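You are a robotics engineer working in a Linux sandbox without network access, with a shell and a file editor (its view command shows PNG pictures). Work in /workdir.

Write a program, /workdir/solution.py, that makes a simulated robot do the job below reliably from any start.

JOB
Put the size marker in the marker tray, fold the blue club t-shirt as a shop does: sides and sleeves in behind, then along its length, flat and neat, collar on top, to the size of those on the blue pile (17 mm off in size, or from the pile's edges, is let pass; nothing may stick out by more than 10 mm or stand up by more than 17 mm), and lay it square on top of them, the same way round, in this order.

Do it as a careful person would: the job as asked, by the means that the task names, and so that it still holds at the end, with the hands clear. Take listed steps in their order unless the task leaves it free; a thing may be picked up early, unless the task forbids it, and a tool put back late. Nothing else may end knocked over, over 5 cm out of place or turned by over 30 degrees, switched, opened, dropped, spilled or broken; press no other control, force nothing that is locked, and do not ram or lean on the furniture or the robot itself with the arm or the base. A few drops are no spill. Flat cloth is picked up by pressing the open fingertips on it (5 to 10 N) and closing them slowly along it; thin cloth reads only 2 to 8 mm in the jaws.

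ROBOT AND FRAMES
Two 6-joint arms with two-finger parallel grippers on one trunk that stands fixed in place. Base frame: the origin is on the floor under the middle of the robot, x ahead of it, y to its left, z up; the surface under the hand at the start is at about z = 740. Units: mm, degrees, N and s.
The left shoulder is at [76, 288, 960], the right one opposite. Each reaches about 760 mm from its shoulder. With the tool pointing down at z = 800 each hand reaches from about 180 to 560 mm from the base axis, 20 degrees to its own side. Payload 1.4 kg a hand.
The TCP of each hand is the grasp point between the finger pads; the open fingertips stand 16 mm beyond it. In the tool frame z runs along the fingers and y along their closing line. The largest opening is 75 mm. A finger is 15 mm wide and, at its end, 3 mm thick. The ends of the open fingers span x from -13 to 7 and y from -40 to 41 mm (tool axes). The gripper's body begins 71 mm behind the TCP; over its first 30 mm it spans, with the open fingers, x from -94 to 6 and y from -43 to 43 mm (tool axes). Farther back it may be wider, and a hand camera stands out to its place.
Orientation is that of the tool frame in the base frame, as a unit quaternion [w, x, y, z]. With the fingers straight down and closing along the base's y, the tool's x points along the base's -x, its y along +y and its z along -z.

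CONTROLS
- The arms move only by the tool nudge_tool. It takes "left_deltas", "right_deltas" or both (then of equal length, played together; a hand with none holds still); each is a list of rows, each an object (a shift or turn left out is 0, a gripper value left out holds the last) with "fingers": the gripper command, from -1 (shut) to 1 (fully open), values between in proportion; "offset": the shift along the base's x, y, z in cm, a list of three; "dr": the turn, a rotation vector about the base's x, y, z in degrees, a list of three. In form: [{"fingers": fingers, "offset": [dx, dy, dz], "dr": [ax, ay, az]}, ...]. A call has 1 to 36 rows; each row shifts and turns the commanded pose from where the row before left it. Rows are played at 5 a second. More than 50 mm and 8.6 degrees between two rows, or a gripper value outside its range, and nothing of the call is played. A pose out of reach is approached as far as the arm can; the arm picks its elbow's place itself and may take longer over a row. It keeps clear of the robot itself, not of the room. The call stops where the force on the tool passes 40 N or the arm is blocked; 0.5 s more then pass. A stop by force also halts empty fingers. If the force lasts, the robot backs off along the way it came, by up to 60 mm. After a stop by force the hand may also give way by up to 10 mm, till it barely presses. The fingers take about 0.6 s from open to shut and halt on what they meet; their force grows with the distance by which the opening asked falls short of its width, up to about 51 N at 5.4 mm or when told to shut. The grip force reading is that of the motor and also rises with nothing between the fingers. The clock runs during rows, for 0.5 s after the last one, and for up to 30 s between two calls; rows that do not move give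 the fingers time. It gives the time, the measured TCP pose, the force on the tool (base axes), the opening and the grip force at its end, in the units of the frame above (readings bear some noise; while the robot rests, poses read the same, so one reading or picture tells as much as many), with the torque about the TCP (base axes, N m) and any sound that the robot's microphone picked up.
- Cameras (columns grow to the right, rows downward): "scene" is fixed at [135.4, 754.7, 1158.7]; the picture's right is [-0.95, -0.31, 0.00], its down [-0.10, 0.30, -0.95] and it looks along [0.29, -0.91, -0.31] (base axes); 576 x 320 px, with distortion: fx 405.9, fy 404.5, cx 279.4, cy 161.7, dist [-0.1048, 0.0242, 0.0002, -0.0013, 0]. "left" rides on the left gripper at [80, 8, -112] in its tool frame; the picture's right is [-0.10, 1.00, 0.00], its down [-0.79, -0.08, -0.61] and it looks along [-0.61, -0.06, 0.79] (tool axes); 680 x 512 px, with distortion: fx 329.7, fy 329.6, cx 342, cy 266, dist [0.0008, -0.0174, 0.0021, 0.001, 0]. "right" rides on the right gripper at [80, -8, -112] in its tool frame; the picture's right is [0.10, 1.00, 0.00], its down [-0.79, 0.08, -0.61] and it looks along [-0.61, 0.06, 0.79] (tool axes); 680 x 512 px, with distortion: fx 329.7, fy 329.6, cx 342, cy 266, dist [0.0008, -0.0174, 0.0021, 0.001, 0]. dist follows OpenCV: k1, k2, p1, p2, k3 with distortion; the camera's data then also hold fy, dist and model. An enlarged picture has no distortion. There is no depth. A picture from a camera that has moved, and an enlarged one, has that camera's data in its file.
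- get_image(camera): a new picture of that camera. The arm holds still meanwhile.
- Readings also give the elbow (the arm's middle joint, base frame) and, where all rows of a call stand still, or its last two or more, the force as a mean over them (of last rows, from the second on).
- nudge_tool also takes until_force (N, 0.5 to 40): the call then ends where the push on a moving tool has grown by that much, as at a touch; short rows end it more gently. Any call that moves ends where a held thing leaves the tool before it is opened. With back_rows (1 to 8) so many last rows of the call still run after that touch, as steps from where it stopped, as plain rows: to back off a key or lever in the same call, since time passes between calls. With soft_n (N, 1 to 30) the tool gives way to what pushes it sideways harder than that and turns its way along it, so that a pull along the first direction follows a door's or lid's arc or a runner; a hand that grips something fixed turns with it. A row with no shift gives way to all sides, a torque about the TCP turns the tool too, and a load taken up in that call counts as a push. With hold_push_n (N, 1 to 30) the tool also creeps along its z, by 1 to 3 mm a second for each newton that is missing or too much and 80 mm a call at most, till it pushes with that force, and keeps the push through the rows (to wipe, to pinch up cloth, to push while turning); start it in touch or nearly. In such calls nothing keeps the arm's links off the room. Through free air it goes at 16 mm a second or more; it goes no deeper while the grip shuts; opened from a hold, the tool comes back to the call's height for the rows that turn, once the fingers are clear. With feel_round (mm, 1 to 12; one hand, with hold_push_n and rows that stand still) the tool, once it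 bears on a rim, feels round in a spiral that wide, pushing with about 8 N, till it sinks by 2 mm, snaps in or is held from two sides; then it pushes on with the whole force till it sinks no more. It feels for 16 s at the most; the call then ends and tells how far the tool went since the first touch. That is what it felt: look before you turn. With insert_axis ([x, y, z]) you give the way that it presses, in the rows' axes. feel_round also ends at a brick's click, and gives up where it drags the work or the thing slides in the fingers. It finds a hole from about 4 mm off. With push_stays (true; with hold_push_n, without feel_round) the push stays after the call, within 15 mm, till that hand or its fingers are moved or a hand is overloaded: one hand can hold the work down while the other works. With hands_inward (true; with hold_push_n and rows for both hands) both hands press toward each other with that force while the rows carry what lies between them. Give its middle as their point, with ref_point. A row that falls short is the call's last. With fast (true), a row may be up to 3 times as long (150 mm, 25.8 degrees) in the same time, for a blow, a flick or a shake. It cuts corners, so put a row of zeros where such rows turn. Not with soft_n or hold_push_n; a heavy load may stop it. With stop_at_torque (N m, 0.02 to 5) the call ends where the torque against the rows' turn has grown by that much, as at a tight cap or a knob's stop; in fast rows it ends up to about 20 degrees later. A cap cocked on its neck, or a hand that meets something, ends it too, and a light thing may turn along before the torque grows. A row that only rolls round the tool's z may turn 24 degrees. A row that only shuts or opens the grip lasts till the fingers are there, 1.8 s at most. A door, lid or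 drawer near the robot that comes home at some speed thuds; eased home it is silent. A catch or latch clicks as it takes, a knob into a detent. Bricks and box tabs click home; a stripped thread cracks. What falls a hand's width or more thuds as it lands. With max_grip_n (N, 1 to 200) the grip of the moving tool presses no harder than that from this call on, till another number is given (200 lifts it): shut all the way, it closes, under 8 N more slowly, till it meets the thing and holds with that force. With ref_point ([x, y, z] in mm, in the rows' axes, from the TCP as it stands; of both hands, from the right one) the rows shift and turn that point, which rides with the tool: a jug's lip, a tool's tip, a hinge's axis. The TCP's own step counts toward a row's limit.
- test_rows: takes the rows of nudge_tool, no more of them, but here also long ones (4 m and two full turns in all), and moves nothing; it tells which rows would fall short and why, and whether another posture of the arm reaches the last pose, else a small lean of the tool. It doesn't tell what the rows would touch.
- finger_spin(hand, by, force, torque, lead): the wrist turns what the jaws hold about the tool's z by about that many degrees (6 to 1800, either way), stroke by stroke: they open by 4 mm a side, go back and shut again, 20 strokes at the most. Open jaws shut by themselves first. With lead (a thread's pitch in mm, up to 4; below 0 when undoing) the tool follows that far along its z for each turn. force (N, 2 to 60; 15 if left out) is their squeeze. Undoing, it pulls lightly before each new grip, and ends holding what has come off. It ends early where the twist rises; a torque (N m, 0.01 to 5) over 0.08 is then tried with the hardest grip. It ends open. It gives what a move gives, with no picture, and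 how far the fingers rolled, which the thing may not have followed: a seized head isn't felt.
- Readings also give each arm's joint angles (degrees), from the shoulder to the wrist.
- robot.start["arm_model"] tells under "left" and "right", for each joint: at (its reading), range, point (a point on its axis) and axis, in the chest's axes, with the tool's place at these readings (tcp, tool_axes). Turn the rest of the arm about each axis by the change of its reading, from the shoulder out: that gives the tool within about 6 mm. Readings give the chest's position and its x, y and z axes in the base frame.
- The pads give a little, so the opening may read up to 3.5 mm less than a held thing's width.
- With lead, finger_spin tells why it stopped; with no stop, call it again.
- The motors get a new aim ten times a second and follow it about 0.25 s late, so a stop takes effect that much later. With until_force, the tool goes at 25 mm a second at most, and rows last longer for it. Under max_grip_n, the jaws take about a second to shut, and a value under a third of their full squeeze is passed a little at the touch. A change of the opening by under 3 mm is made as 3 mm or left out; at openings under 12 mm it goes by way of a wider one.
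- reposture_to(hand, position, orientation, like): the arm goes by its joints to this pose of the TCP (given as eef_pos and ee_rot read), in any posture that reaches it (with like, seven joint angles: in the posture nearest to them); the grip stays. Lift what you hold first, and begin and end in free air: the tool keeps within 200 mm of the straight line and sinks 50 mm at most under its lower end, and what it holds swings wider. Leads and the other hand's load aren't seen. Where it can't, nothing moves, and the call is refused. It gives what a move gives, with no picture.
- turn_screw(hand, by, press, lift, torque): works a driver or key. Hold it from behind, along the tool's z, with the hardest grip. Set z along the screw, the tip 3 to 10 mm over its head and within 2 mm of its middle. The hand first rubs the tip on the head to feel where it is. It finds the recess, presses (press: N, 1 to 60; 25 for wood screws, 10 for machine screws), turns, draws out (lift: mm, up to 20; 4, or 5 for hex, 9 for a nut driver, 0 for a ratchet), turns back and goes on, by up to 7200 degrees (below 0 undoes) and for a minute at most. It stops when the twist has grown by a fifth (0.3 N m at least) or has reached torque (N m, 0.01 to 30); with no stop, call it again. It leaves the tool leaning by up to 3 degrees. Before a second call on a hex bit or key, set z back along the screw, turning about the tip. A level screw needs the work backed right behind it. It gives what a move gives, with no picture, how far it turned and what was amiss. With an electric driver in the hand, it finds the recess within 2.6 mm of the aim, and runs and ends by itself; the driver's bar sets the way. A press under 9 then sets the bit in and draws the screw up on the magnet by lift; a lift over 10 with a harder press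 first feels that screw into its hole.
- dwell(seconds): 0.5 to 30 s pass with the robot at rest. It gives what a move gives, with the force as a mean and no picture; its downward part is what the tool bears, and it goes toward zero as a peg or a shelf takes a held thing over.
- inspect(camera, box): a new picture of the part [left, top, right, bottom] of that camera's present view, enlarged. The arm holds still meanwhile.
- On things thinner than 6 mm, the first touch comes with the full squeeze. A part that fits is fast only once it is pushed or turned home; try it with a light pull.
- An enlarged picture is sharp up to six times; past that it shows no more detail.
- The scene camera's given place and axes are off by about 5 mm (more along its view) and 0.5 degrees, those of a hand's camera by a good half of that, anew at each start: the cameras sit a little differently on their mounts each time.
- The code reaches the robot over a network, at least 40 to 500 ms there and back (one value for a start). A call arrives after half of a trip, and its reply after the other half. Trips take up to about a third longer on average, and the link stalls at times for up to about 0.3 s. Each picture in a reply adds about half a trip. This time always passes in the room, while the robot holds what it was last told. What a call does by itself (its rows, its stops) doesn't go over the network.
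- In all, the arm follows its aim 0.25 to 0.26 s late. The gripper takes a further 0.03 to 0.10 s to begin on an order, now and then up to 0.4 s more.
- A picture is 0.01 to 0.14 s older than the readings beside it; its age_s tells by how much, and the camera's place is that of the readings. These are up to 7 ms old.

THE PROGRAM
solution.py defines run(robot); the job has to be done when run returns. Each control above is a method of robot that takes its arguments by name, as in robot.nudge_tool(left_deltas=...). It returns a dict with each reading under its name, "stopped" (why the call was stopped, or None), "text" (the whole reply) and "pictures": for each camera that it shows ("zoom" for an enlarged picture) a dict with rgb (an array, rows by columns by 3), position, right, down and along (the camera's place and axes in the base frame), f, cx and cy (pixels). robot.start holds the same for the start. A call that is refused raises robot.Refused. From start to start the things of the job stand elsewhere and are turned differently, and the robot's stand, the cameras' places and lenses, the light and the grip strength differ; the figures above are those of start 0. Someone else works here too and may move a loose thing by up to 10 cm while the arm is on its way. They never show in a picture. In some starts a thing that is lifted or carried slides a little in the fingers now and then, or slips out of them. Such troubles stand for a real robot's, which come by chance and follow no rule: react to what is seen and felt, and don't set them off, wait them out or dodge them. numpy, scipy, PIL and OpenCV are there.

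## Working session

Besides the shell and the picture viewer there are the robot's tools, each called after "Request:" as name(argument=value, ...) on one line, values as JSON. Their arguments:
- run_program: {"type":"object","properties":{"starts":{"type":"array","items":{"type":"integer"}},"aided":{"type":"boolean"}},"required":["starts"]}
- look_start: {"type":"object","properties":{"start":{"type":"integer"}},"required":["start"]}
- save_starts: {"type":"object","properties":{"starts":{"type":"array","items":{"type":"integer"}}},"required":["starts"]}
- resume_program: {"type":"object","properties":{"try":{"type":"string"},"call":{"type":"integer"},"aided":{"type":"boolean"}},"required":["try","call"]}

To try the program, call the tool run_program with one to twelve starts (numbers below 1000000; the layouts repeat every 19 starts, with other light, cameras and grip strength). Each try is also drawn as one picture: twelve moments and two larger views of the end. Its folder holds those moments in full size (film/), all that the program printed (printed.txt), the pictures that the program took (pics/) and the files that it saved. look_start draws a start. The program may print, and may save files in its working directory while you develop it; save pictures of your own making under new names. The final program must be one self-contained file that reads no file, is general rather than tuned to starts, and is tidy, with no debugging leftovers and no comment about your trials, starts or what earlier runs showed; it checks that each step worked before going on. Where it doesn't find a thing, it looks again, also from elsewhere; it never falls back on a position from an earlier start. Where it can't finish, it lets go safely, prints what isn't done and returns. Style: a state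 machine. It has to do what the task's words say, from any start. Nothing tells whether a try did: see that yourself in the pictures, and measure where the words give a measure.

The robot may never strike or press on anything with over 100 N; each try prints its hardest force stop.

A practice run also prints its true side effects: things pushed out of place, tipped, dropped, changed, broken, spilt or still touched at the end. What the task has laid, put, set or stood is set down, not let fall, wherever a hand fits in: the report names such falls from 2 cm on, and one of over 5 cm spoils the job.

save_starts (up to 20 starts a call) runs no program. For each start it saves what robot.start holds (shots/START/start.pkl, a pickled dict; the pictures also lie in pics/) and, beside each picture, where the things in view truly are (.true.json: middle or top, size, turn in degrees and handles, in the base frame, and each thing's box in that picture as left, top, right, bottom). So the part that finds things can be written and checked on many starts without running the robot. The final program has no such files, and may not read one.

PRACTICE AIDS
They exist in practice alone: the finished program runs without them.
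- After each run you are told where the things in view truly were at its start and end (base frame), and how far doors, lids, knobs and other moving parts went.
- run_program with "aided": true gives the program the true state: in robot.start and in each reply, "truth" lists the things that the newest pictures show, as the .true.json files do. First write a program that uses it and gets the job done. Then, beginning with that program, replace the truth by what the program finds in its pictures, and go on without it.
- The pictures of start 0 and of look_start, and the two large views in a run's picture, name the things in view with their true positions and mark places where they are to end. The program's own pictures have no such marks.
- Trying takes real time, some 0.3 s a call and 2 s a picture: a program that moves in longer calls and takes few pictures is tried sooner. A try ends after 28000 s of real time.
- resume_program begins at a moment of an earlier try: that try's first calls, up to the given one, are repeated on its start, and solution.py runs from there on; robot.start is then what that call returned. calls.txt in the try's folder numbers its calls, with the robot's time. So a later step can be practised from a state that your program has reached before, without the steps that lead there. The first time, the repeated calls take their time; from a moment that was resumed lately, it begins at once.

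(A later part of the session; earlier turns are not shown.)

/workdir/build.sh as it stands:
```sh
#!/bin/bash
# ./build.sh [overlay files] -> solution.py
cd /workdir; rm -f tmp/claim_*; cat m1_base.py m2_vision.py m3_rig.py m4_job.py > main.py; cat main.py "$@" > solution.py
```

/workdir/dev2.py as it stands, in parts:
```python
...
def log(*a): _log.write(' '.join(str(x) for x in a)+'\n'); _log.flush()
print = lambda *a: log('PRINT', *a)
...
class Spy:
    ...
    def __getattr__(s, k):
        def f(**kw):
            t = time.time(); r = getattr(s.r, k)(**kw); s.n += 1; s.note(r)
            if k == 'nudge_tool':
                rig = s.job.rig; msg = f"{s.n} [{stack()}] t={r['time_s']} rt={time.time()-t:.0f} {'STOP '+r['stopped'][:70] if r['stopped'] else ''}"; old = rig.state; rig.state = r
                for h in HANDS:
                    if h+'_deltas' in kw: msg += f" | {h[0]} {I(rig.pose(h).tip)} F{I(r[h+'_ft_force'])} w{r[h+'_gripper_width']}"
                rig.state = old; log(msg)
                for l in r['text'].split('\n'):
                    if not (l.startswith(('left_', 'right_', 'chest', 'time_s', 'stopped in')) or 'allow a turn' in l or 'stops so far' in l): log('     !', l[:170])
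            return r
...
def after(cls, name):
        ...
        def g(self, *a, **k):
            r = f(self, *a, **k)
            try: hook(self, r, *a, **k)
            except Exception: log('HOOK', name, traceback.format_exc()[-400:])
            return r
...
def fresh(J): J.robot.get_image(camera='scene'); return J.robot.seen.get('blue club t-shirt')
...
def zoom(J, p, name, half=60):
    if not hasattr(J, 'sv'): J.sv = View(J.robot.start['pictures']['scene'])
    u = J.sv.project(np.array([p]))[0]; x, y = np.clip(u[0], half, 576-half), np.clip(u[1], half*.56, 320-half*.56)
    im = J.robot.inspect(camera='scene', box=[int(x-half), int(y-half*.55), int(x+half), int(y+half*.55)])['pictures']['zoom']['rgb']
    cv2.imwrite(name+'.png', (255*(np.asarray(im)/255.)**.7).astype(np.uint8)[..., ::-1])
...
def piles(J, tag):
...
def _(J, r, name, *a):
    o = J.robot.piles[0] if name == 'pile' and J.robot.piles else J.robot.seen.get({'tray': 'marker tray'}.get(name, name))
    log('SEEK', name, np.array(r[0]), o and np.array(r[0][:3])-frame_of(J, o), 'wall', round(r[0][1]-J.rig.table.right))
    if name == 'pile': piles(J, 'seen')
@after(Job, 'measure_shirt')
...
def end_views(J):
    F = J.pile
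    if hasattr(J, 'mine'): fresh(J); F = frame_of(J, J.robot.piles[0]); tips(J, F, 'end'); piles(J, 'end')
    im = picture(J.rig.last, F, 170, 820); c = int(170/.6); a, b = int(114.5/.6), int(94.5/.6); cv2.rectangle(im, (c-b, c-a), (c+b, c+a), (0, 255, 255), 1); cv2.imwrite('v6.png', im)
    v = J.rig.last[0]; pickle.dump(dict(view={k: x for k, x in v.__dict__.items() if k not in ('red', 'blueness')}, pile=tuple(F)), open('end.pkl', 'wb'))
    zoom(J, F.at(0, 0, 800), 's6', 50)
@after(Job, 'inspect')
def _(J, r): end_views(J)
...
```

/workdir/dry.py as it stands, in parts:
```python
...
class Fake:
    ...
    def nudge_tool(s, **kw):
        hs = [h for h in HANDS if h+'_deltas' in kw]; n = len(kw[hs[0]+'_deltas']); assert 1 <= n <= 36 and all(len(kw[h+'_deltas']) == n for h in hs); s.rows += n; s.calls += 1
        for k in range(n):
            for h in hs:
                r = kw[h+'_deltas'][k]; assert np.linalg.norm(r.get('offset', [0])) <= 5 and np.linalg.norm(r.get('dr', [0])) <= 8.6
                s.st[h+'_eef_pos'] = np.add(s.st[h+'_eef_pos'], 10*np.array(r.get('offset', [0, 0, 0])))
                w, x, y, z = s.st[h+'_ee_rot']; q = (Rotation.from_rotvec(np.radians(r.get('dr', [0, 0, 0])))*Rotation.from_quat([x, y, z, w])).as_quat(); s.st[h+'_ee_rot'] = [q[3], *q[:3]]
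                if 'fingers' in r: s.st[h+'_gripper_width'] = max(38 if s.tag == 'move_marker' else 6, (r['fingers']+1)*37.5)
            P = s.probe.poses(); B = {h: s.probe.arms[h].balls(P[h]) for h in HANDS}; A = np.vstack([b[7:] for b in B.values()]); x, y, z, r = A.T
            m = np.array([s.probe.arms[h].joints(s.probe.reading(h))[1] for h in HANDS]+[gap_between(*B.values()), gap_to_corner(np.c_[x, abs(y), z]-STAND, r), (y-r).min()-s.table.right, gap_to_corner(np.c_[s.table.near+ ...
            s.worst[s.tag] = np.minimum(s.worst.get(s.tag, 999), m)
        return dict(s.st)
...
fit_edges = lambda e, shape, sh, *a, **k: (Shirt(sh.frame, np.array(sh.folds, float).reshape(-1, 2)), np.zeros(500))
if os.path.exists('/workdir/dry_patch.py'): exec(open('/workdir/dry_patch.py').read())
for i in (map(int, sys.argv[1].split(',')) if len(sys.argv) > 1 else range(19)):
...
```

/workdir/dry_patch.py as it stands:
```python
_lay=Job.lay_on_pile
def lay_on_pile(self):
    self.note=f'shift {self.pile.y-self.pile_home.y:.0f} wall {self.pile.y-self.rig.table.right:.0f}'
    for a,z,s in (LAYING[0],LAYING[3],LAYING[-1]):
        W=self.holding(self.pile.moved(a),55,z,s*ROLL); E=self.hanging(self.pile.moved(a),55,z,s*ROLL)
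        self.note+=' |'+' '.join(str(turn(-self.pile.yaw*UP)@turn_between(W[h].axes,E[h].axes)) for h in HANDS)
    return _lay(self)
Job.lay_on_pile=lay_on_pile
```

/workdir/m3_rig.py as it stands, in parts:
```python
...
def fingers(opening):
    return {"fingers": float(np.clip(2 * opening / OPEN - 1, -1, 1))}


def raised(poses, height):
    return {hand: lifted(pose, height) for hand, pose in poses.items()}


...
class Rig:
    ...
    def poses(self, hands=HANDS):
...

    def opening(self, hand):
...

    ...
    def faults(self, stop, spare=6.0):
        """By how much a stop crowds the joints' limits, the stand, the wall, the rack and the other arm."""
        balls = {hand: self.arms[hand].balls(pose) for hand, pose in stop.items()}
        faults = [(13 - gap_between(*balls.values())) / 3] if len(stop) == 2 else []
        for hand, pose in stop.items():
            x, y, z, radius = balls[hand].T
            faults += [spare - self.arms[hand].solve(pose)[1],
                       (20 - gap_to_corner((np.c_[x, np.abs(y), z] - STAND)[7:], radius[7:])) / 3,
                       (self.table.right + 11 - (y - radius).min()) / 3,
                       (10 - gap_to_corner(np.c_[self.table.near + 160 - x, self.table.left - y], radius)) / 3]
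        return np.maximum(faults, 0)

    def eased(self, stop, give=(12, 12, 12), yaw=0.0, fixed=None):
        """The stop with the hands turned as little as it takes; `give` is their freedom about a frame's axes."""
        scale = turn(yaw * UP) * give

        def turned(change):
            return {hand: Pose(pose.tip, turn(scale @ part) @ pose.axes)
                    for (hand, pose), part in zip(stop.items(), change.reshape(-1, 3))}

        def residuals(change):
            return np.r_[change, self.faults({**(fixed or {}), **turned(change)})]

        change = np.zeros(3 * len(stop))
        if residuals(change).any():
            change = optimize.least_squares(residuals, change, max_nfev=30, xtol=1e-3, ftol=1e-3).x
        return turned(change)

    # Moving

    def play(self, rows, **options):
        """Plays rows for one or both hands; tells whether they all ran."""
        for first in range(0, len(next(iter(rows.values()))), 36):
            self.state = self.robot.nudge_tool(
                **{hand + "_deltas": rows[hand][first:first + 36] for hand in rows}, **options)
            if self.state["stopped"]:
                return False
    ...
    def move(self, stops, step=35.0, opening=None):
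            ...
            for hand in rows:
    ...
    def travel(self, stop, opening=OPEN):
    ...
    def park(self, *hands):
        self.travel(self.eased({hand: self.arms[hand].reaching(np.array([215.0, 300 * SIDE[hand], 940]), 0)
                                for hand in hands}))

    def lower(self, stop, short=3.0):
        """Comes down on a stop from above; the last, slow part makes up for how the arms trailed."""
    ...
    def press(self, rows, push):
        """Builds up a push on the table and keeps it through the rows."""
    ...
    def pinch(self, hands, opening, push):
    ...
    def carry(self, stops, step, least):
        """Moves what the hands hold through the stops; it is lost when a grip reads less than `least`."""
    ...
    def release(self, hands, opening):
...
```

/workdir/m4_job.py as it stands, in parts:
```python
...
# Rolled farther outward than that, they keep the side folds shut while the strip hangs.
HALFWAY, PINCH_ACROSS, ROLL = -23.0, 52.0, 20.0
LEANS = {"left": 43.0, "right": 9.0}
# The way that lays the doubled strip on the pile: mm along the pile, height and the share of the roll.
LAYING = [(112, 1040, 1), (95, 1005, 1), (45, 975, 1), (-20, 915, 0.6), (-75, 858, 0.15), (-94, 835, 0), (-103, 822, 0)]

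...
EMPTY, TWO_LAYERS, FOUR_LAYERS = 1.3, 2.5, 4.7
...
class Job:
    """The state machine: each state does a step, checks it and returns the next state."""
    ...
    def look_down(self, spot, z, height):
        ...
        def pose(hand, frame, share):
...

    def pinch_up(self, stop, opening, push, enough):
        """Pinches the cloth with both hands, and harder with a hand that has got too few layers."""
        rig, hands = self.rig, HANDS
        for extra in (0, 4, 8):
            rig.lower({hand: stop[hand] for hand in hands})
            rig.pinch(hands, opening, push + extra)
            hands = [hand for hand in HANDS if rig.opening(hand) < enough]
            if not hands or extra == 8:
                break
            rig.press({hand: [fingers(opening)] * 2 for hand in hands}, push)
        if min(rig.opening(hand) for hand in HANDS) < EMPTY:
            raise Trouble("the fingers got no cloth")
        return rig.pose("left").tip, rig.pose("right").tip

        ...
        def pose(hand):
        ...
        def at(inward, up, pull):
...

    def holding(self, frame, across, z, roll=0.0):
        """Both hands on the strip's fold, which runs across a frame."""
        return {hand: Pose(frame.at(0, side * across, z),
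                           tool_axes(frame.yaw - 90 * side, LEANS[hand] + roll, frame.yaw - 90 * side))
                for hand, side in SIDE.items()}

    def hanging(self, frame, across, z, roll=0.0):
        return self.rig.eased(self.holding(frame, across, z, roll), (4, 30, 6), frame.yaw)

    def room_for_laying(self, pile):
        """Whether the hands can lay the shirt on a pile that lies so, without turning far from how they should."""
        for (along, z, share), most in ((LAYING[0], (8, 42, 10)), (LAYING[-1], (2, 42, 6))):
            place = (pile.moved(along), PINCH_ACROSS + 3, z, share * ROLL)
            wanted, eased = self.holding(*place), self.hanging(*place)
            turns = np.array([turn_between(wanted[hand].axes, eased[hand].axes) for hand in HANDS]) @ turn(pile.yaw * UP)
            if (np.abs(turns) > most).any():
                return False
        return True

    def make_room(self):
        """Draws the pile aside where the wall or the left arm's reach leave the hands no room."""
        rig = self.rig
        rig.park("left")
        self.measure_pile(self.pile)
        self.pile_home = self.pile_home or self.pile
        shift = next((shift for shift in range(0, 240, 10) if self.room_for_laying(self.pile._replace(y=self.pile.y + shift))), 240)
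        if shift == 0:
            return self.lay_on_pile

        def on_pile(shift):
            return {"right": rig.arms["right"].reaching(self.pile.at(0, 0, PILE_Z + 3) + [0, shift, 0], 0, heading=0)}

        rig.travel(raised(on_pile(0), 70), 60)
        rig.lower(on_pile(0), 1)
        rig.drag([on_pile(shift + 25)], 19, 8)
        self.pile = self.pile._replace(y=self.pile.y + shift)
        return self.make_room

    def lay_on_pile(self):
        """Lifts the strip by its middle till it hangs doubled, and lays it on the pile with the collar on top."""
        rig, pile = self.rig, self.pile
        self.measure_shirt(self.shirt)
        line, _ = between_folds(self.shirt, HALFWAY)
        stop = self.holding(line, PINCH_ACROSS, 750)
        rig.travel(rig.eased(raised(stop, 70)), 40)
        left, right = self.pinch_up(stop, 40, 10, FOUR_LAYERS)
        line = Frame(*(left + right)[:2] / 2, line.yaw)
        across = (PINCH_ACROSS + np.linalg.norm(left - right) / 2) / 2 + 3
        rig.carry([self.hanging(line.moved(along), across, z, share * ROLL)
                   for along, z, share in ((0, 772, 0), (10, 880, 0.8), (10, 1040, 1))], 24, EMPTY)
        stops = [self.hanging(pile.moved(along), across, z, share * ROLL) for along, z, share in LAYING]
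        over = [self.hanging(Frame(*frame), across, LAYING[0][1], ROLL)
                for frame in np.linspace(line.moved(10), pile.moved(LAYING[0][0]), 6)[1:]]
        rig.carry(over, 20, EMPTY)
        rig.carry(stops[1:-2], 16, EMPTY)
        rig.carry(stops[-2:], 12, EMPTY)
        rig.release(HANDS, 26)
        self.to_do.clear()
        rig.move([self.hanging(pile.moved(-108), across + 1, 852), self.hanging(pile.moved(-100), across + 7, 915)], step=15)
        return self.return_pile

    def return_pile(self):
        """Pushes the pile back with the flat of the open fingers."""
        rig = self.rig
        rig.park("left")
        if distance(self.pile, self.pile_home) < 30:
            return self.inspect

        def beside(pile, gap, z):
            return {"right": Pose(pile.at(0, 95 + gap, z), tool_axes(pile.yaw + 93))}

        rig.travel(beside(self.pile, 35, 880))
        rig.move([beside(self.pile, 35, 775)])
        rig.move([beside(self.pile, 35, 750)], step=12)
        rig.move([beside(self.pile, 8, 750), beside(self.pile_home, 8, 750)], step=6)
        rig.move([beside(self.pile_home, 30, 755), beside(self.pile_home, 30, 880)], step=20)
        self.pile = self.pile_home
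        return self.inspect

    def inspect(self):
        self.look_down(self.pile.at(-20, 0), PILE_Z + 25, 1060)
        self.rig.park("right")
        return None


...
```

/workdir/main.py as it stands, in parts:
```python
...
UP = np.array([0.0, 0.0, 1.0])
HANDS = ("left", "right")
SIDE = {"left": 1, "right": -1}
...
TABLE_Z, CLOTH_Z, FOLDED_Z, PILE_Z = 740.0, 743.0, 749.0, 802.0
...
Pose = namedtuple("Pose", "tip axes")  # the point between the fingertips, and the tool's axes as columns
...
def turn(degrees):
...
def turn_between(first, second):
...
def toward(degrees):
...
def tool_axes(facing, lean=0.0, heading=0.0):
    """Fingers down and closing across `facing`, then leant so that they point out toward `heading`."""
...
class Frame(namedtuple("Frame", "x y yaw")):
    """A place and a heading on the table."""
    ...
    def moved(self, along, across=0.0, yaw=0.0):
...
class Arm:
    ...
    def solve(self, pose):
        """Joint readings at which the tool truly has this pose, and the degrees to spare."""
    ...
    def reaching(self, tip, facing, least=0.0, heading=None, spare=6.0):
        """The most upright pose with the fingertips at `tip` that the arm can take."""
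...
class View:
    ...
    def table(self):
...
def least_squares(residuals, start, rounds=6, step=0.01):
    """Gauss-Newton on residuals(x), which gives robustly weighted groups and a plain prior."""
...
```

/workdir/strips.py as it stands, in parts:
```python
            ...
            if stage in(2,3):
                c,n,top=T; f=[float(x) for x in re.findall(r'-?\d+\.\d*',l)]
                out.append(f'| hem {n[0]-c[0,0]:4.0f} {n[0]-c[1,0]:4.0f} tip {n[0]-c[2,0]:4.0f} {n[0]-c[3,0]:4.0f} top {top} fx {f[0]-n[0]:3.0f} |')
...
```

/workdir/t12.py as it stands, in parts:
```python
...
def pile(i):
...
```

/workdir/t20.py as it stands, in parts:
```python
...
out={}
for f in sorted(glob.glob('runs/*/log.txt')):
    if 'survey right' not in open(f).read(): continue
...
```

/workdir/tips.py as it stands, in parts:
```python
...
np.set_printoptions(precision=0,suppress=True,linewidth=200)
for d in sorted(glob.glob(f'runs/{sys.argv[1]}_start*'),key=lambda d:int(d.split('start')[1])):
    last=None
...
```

```bash
cd /workdir && python3 - <<'EOF'
s=open('m4_job.py').read()
a=s.index("    def room_for_laying"); b=s.index("    def make_room")
s=s[:a]+'''    def crowding(self, pile):
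        """How far the hands have to turn from how they should hold the shirt over a pile; 1 is as far as does no harm."""
        worst = 0
        for (along, z, share), most in ((LAYING[0], (10, 45, 20)), (LAYING[-1], (4, 90, 20))):
            place = (pile.moved(along), PINCH_ACROSS + 3, z, share * ROLL)
            wanted, eased = self.holding(*place), self.hanging(*place)
            turns = np.array([turn_between(wanted[hand].axes, eased[hand].axes) for hand in HANDS]) @ turn(pile.yaw * UP)
            worst = max(worst, (np.abs(turns) / most).max())
        return worst

'''+s[b:]
s=s.replace("""        shift = next((shift for shift in range(0, 240, 10) if self.room_for_laying(self.pile._replace(y=self.pile.y + shift))), 240)
        if shift == 0:
""","""        shift = min(range(0, 260, 10),
                    key=lambda shift: max(1, self.crowding(self.pile._replace(y=self.pile.y + shift))) + shift / 400)
        if shift <= 10:
""")
s=s.replace("""            rig.lower({hand: stop[hand] for hand in hands})
            rig.pinch(hands, opening, push + extra)
            hands = [hand for hand in HANDS if rig.opening(hand) < enough]
            if not hands or extra == 8:
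                break
            rig.press({hand: [fingers(opening)] * 2 for hand in hands}, push)
""","""            rig.lower({hand: stop[hand] for hand in hands}, short)
            rig.pinch(hands, opening, push + extra)
            hands = [hand for hand in HANDS if rig.opening(hand) < enough]
            if not hands or extra == 8:
                break
            rig.press({hand: [fingers(opening)] * 2 for hand in hands}, push)
            rig.move([raised({hand: stop[hand] for hand in hands}, 60)], step=20)
            stop = {hand: Pose(pose.tip + SIDE[hand] * outward, pose.axes) for hand, pose in stop.items()}
""")
s=s.replace("def pinch_up(self, stop, opening, push, enough):","def pinch_up(self, stop, opening, push, enough, short=3, outward=0):")
s=s.replace("self.pinch_up(stop, 40, 10, FOUR_LAYERS)","self.pinch_up(stop, 40, 10, FOUR_LAYERS, -9, 6 * toward(line.yaw + 90))")
s=s.replace("HALFWAY, PINCH_ACROSS, ROLL = -23.0, 52.0, 20.0","HALFWAY, PINCH_ACROSS, ROLL = -21.0, 60.0, 20.0").replace('"right": 9.0}','"right": 5.0}')
s=s.replace("LAYING = [(112, 1040, 1), (95, 1005, 1), (45, 975, 1), (-20, 915, 0.6), (-75, 858, 0.15), (-94, 835, 0), (-103, 822, 0)]",
"LAYING = [(128, 1025, 1), (128, 1000, 1), (70, 985, 1), (5, 945, 0.7), (-60, 882, 0.2), (-92, 840, 0), (-103, 822, 0)]")
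s=s.replace("(10, 1040, 1))]","(10, LAYING[0][1], 1))]")
s=s.replace("beside(self.pile_home, 8, 750)], step=6)","beside(self.pile_home, -4, 750)], step=6)")
open('m4_job.py','w').write(s)
s=open('m3_rig.py').read()
s=s.replace("""        self.travel(self.eased({hand: self.arms[hand].reaching(np.array([215.0, 300 * SIDE[hand], 940]), 0)
                                for hand in hands}))""","""        self.travel(self.eased({hand: self.arms[hand].reaching(
            np.array([185, min(300 * SIDE[hand], self.table.left - 100), 930]), 0) for hand in hands}))""")
s=s.replace("self.table.near + 160 - x","self.table.near + 145 - x")
open('m3_rig.py','w').write(s)
s=open('dev2.py').read()
s=s.replace("or 'stops so far' in l)","or 'so far' in l)").replace("    if name == 'pile': piles(J, 'seen')","    if name == 'pile' and J.pile: piles(J, 'seen')")
s=s.replace("    if hasattr(J, 'mine'): fresh(J); F =","    zoom(J, F.at(0, 0, 800), 's6', 50)\n    if hasattr(J, 'mine'): fresh(J); F =").replace("open('end.pkl', 'wb'))\n    zoom(J, F.at(0, 0, 800), 's6', 50)","open('end.pkl', 'wb'))")
open('dev2.py','w').write(s)
s=open('dry.py').read(); s=s.replace("s.table.near+175-x","s.table.near+150-x"); open('dry.py','w').write(s)
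s=open('dry_patch.py').read(); s=s.replace(",55,",",PINCH_ACROSS+3,"); open('dry_patch.py','w').write(s)
s=open('m4_job.py').read()
s=s.replace("self.look_down(self.pile.at(-20, 0), PILE_Z + 25, 1060)","self.look_down(self.pile.at(-45, 0), PILE_Z + 25, 1060)")
open('m4_job.py','w').write(s)
EOF
./build.sh; time python3 dry.py | grep -v Done
```

```text
== 0 calls 90 rows 917 cpu 5 room 2 shift 30 wall 202 |[0. 0. 0.] [-10. -12.  -2.] |[0. 0. 0.] [-6.  8.  2.] |[0. 0. 0.] [0. 0. 0.]
== 1 calls 79 rows 848 cpu 5 room 1 shift 0 wall 180 |[0. 0. 0.] [ -8. -18.   3.] |[0. 0. 0.] [-11.   5.   7.] |[ 0. 15. -2.] [-3. 39.  4.] lay_on_pile[  9.   3.  30.  17.  -9. 165.] inspect[ 15.   5. 485.  81.   4. 165.]
== 2 calls 78 rows 837 cpu 7 room 1 shift 0 wall 190 |[0. 0. 0.] [-11. -46. -19.] |[0. 0. 0.] [ -9. -32.  -9.] |[ 0.  9. -1.] [-0. 26. -0.] inspect[ 15.  -1. 462.  69.  11. 154.]
== 3 calls 80 rows 849 cpu 4 room 1 shift 0 wall 244 |[-0. -8.  0.] [ -0. -14.  -0.] |[0. 0. 0.] [0. 0. 0.] |[0. 0. 0.] [0. 0. 0.]
== 4 calls 79 rows 867 cpu 4 room 1 shift 0 wall 251 |[ -1. -23.   1.] [ -0. -20.  -0.] |[0. 0. 0.] [0. 0. 0.] |[0. 0. 0.] [0. 0. 0.]
== 5 calls 90 rows 921 cpu 7 room 2 shift 50 wall 203 |[0. 0. 0.] [ -9. -11.  -1.] |[0. 0. 0.] [-6.  8.  2.] |[ 1. 27. -3.] [ 0.  7. -0.] inspect[ 15.  -1. 335.  81.  65. 154.]
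== 6 calls 90 rows 922 cpu 7 room 2 shift 50 wall 211 |[-0. -2.  0.] [ -7. -43. -10.] |[0. 0. 0.] [-1. -9. -1.] |[0. 0. 0.] [-0. 38.  0.] inspect[ 15.  -1. 326.  81.  66. 154.]
== 7 calls 79 rows 851 cpu 4 room 1 shift 0 wall 289 |[-0. -5.  0.] [  0. -10.  -0.] |[0. 0. 0.] [0. 0. 0.] |[0. 0. 0.] [0. 0. 0.]
== 8 calls 90 rows 955 cpu 8 room 2 shift 190 wall 331 |[ -1. -45.   2.] [ -0. -18.  -1.] |[0. 0. 0.] [-0.  6. -1.] |[0. 0. 0.] [-1. 19. -2.] lay_on_pile[  6.  -2.  31.  29. 117.  26.] return_pile[ 14.  -1.  49.  74. 127.  77.]
== 9 calls 80 rows 863 cpu 4 room 1 shift 0 wall 241 |[0. 0. 0.] [ -0. -16.  -0.] |[0. 0. 0.] [0. 0. 0.] |[0. 0. 0.] [0. 0. 0.]
== 10 calls 77 rows 845 cpu 4 room 1 shift 0 wall 203 |[ -1. -29.   1.] [ -8. -48. -14.] |[0. 0. 0.] [ -4. -22.  -3.] |[0. 0. 0.] [0. 0. 0.]
== 11 calls 78 rows 844 cpu 5 room 1 shift 0 wall 198 |[0. 0. 0.] [ -4. -19.   0.] |[0. 0. 0.] [-0.  3. -0.] |[ 0.  5. -1.] [-1. 12.  1.] lay_on_pile[  7.   2.  31.  20.  -2. 119.]
== 12 calls 77 rows 849 cpu 5 room 1 shift 0 wall 209 |[ -1. -41.   2.] [ -6. -54. -12.] |[0. 0. 0.] [-0. -4. -0.] |[0. 0. 0.] [0. 0. 0.]
== 13 calls 80 rows 853 cpu 5 room 1 shift 0 wall 243 |[0. 0. 0.] [ -0. -13.  -0.] |[0. 0. 0.] [0. 0. 0.] |[ 0. 32. -1.] [ 0. 30. -0.] inspect[ 15.  -1. 463.  69.  57. 105.]
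== 14 calls 90 rows 950 cpu 7 room 2 shift 90 wall 247 |[ -1. -45.   2.] [ -0. -18.  -0.] |[0. 0. 0.] [0. 0. 0.] |[0. 0. 0.] [0. 0. 0.]
== 15 calls 84 rows 885 cpu 5 room 2 shift 20 wall 205 |[-0. -8.  0.] [ -8. -14.  -1.] |[0. 0. 0.] [-5.  6.  1.] |[0. 0. 0.] [0. 0. 0.]
== 16 calls 78 rows 844 cpu 4 room 1 shift 0 wall 216 |[0. 0. 0.] [ -5. -11.  -1.] |[0. 0. 0.] [-0.  0. -0.] |[0. 0. 0.] [0. 0. 0.]
== 17 calls 78 rows 849 cpu 5 room 1 shift 0 wall 215 |[0. 0. 0.] [ -0. -19.  -0.] |[0. 0. 0.] [0. 0. 0.] |[ 0.  8. -1.] [0. 0. 0.]
== 18 calls 78 rows 851 cpu 5 room 1 shift 0 wall 214 |[0. 0. 0.] [ -0. -20.  -1.] |[0. 0. 0.] [-0.  3. -0.] |[ 0. 10. -2.] [-0.  5. -1.]
real	1m40.519s
user	1m34.605s
sys	0m0.720s
```

```bash
cd /workdir && python3 - <<'EOF'
s=open('m3_rig.py').read()
a=s.index("    def eased("); b=s.index("    # Moving")
s=s[:a]+'''    def eased(self, stop, give=(12, 12, 12), yaw=0.0, fixed=None, after=None):
        """The stop with the hands turned as little as it takes, and as little from the stop that it comes after.

        `give` is their freedom to turn about the axes of a frame with that yaw.
        """
        scale = turn(yaw * UP) * give

        def turned(change):
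            return {hand: Pose(pose.tip, turn(scale @ part) @ pose.axes)
                    for (hand, pose), part in zip(stop.items(), change.reshape(-1, 3))}

        def residuals(change):
            return np.r_[change, (change - start) * (after is not None), 2 * self.faults({**(fixed or {}), **turned(change)})]

        start = np.concatenate([np.linalg.solve(scale, turn_between(stop[hand].axes, (after or stop)[hand].axes))
                                for hand in stop])
        if not residuals(start).any():
            return stop
        return turned(optimize.least_squares(residuals, start, max_nfev=30, xtol=1e-3, ftol=1e-3).x)

'''+s[b:]
open('m3_rig.py','w').write(s)
s=open('m4_job.py').read()
a=s.index("    def holding("); b=s.index("    def crowding")
s=s[:a]+'''    def holding(self, frame, across, z, roll=0.0):
        """Both hands on the strip's fold, which runs across a frame."""
        return {hand: Pose(frame.at(0, side * across, z),
                           tool_axes(frame.yaw - 90 * side, LEANS[hand] + roll, frame.yaw - 90 * side))
                for hand, side in SIDE.items()}

    def holding_through(self, places, across):
        """Close stops through places (frame, height, share of the roll), at which the hands hold the fold."""
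        places = np.array([(*frame, z, share * ROLL) for frame, z, share in places])
        stop, stops = self.rig.poses(), []
        for first, second in zip(places, places[1:]):
            for *frame, z, roll in np.linspace(first, second, int(np.linalg.norm(second - first) / 45) + 2)[1:]:
                stop = self.rig.eased(self.holding(Frame(*frame), across, z, roll), HOLD_GIVE, frame[2], after=stop)
                stops.append(stop)
        return stops

'''+s[b:]
s=s.replace("""            place = (pile.moved(along), PINCH_ACROSS + 3, z, share * ROLL)
            wanted, eased = self.holding(*place), self.hanging(*place)
""","""            wanted = self.holding(pile.moved(along), PINCH_ACROSS + 3, z, share * ROLL)
            eased = self.rig.eased(wanted, HOLD_GIVE, pile.yaw)
""")
a=s.index("        rig.carry([self.hanging(line.moved(along)"); b=s.index("        return self.return_pile")
s=s[:a]+'''        lifting = [(line, 745, 0), (line, 772, 0), (line.moved(10), 880, 0.8), (line.moved(10), LAYING[0][1], 1)]
        laying = [(pile.moved(along), z, share) for along, z, share in LAYING]
        for places, step in ((lifting, 26), ([lifting[-1], laying[0]], 26), (laying[:-2], 18), (laying[-3:], 14)):
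            rig.carry(self.holding_through(places, across), step, EMPTY)
        rig.release(HANDS, 26)
        self.to_do.clear()
        rig.move(self.holding_through([laying[-1], (pile.moved(-108), 852, 0), (pile.moved(-100), 915, 0)], across + 3), step=18)
'''+s[b:]
s=s.replace('''# The way that lays''','''HOLD_GIVE = (4, 30, 6)  # degrees that the hands may roll, pitch and yaw out of each other's and the wall's way
# The way that lays''')
open('m4_job.py','w').write(s)
EOF
cat > dry_patch.py <<'EOF'
_ht=Job.holding_through
def holding_through(self,places,across):
    S=_ht(self,places,across); f,z,s=places[-1]; W=self.holding(f,across,z,s*ROLL)
    if not hasattr(self,'note'): self.note=f'shift {self.pile.y-self.pile_home.y:.0f} wall {self.pile.y-self.rig.table.right:.0f}'
    elif z!=915: self.note+=' |'+' '.join(str(turn(-f.yaw*UP)@turn_between(W[h].axes,S[-1][h].axes)) for h in HANDS)
    return S
Job.holding_through=holding_through
EOF
./build.sh; time python3 dry.py 1,2,5,8,11,12,14| grep -v Done
```

```text
== 1 calls 79 rows 845 cpu 6 room 1 shift 0 wall 180 |[ 0. -0. -1.] [ -9. -17.   0.] |[-4.  0. -0.] [-5. 26.  7.] |[-1. 16. -3.] [-3. 41.  4.] lay_on_pile[  9.   5.  30.  19.   5. 165.] inspect[ 15.   5. 484.  81.   4. 165.]
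== 2 calls 78 rows 842 cpu 6 room 1 shift 0 wall 190 |[0. 0. 1.] [-12. -49. -19.] |[-3. -0.  0.] [ -1. -19.  -4.] |[-1. 10. -1.] [ 0. 30. -0.] inspect[ 15.  -1. 464.  70.  11. 154.]
== 5 calls 90 rows 923 cpu 7 room 2 shift 50 wall 203 |[0. 0. 1.] [ -9. -11.  -1.] |[-3. -0.  0.] [1. 4. 0.] |[-1. 37. -2.] [ 1.  7. -0.] inspect[ 15.  -1. 335.  81.  65. 154.]
== 8 calls 90 rows 954 cpu 8 room 2 shift 190 wall 331 |[ -1. -37.   3.] [ -0. -18.  -1.] |[-5. -9. -1.] [ 4. 20. -3.] |[-1. -1. -0.] [ 1. 20. -2.] lay_on_pile[  6.  -1.  31.  28. 117.  28.] return_pile[ 12.  -1.  42.  74. 127.  77.]
== 11 calls 78 rows 836 cpu 5 room 1 shift 0 wall 198 |[ 0. -0. -1.] [ -3. -19.  -1.] |[-4. -0. -0.] [-0. 18.  1.] |[-1.  5. -1.] [-1. 15.  1.] lay_on_pile[  6.   5.  31.  20.   3. 119.]
== 12 calls 77 rows 847 cpu 5 room 1 shift 0 wall 209 |[ -0. -39.   4.] [ -6. -59. -11.] |[-3. -0. -0.] [ 3. -2. -0.] |[-1. -0. -0.] [ 1. -0.  0.]
== 14 calls 90 rows 947 cpu 7 room 2 shift 90 wall 247 |[ -1. -44.   3.] [  0. -19.   1.] |[-3. -1. -0.] [ 3. -0.  0.] |[-1. -0. -0.] [ 1. -0.  0.]
real	0m45.146s
user	0m43.118s
sys	0m0.323s
```

```bash
cd /workdir && cat > v1.py <<'EOF'
VARIANTS = [dict(PINCH_ACROSS=t, ROLL=r) for t in (56., 66.) for r in (12., 24.)]
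EOF
./build.sh dev2.py v1.py; cat > sm.py <<'EOF'
# sm.py run: one compact summary per start
import sys,glob,re
items=[]
for d in glob.glob(f'runs/{sys.argv[1]}_start*'):
    L=open(d+'/log.txt').read().split('\n'); g=lambda p:[l for l in L if l.startswith(p)]
    sq=lambda s: re.sub(r'\s+',' ',s.replace(',','')).replace('[ ','[')
    out=[d.split('start')[1],g('KIND')[0][5:]]
    P=g('PINCH'); out.append('side '+' '.join(re.findall(r'\], ([\d.]+)\)',' '.join(P[:2]))))
    F=g('FOUND'); T=g('TIPS m2')
    if T: out.append('strip '+'/'.join(str(round(float(x))) for x in re.findall(r'-?\d+\.\d*',re.findall(r'\[.*?\]',F[-1])[1]))+' t'+str(eval(re.search(r'own (\[.*?\])',T[-1]).group(1))[1::2]).replace(',','')+' '+T[-1].split('top')[1])
    if len(P)>2: out.append('mid '+sq(' '.join(f'{a[1]}>{b} w{w}' for a,b,w in eval('['+P[-1][6:].replace(') (','),(')+']'))))
    out.append('x%d'%(len([l for l in L if '/pinch/press' in l])-len(P)))
    E=g('TIPS end')
    if E: out.append('\n      '+sq(E[0][9:])+' '+sq(g('PILES end')[0].split('from')[1]))
    odd=[l[:150] for l in L if l.startswith(('PRINT','CRASH','HOOK','     !')) and 'Done.' not in l]+[l[:110] for l in L if 'STOP' in l and 'pinch/press' not in l]
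    items.append((out[1],int(out[0]),' '.join(out)+''.join('\n      ## '+sq(x) for x in odd[:5])))
for i in sorted(items): print(i[2])
EOF
python3 sm.py 032 | head -8
```

```text
3  side 2.9 2.9 3.2 3.2 strip 89/87/-89/92 t[27 -36 47 -73]  766.0 mid 49>[-16 35] w6.7 -55>[-23 -56] w3.8 x3 
      own [66 71 14 -58 70 -23 58 -23] neck [114 12] top 842.0 mid 816.0 corners [98 -96 92 108 -113 82 -112 -85]  home [8 3]
      ## HOOK seek n.py" line 1231 in piles
      ## PRINT move_marker: what the fingers held has slipped out
      ## 64 [move_marker/carry] t=108.1 rt=3 STOP stopped in row 4 (right hand): the held thing left the tool; the comm
5  side 3.3 3.3 3.3 3.3 strip 88/92/-89/77 t[42 -17 52 -60]  765.0 x1
      ## HOOK seek n.py" line 1231 in piles
      ## PRINT make_room: the pile isn't in sight
```

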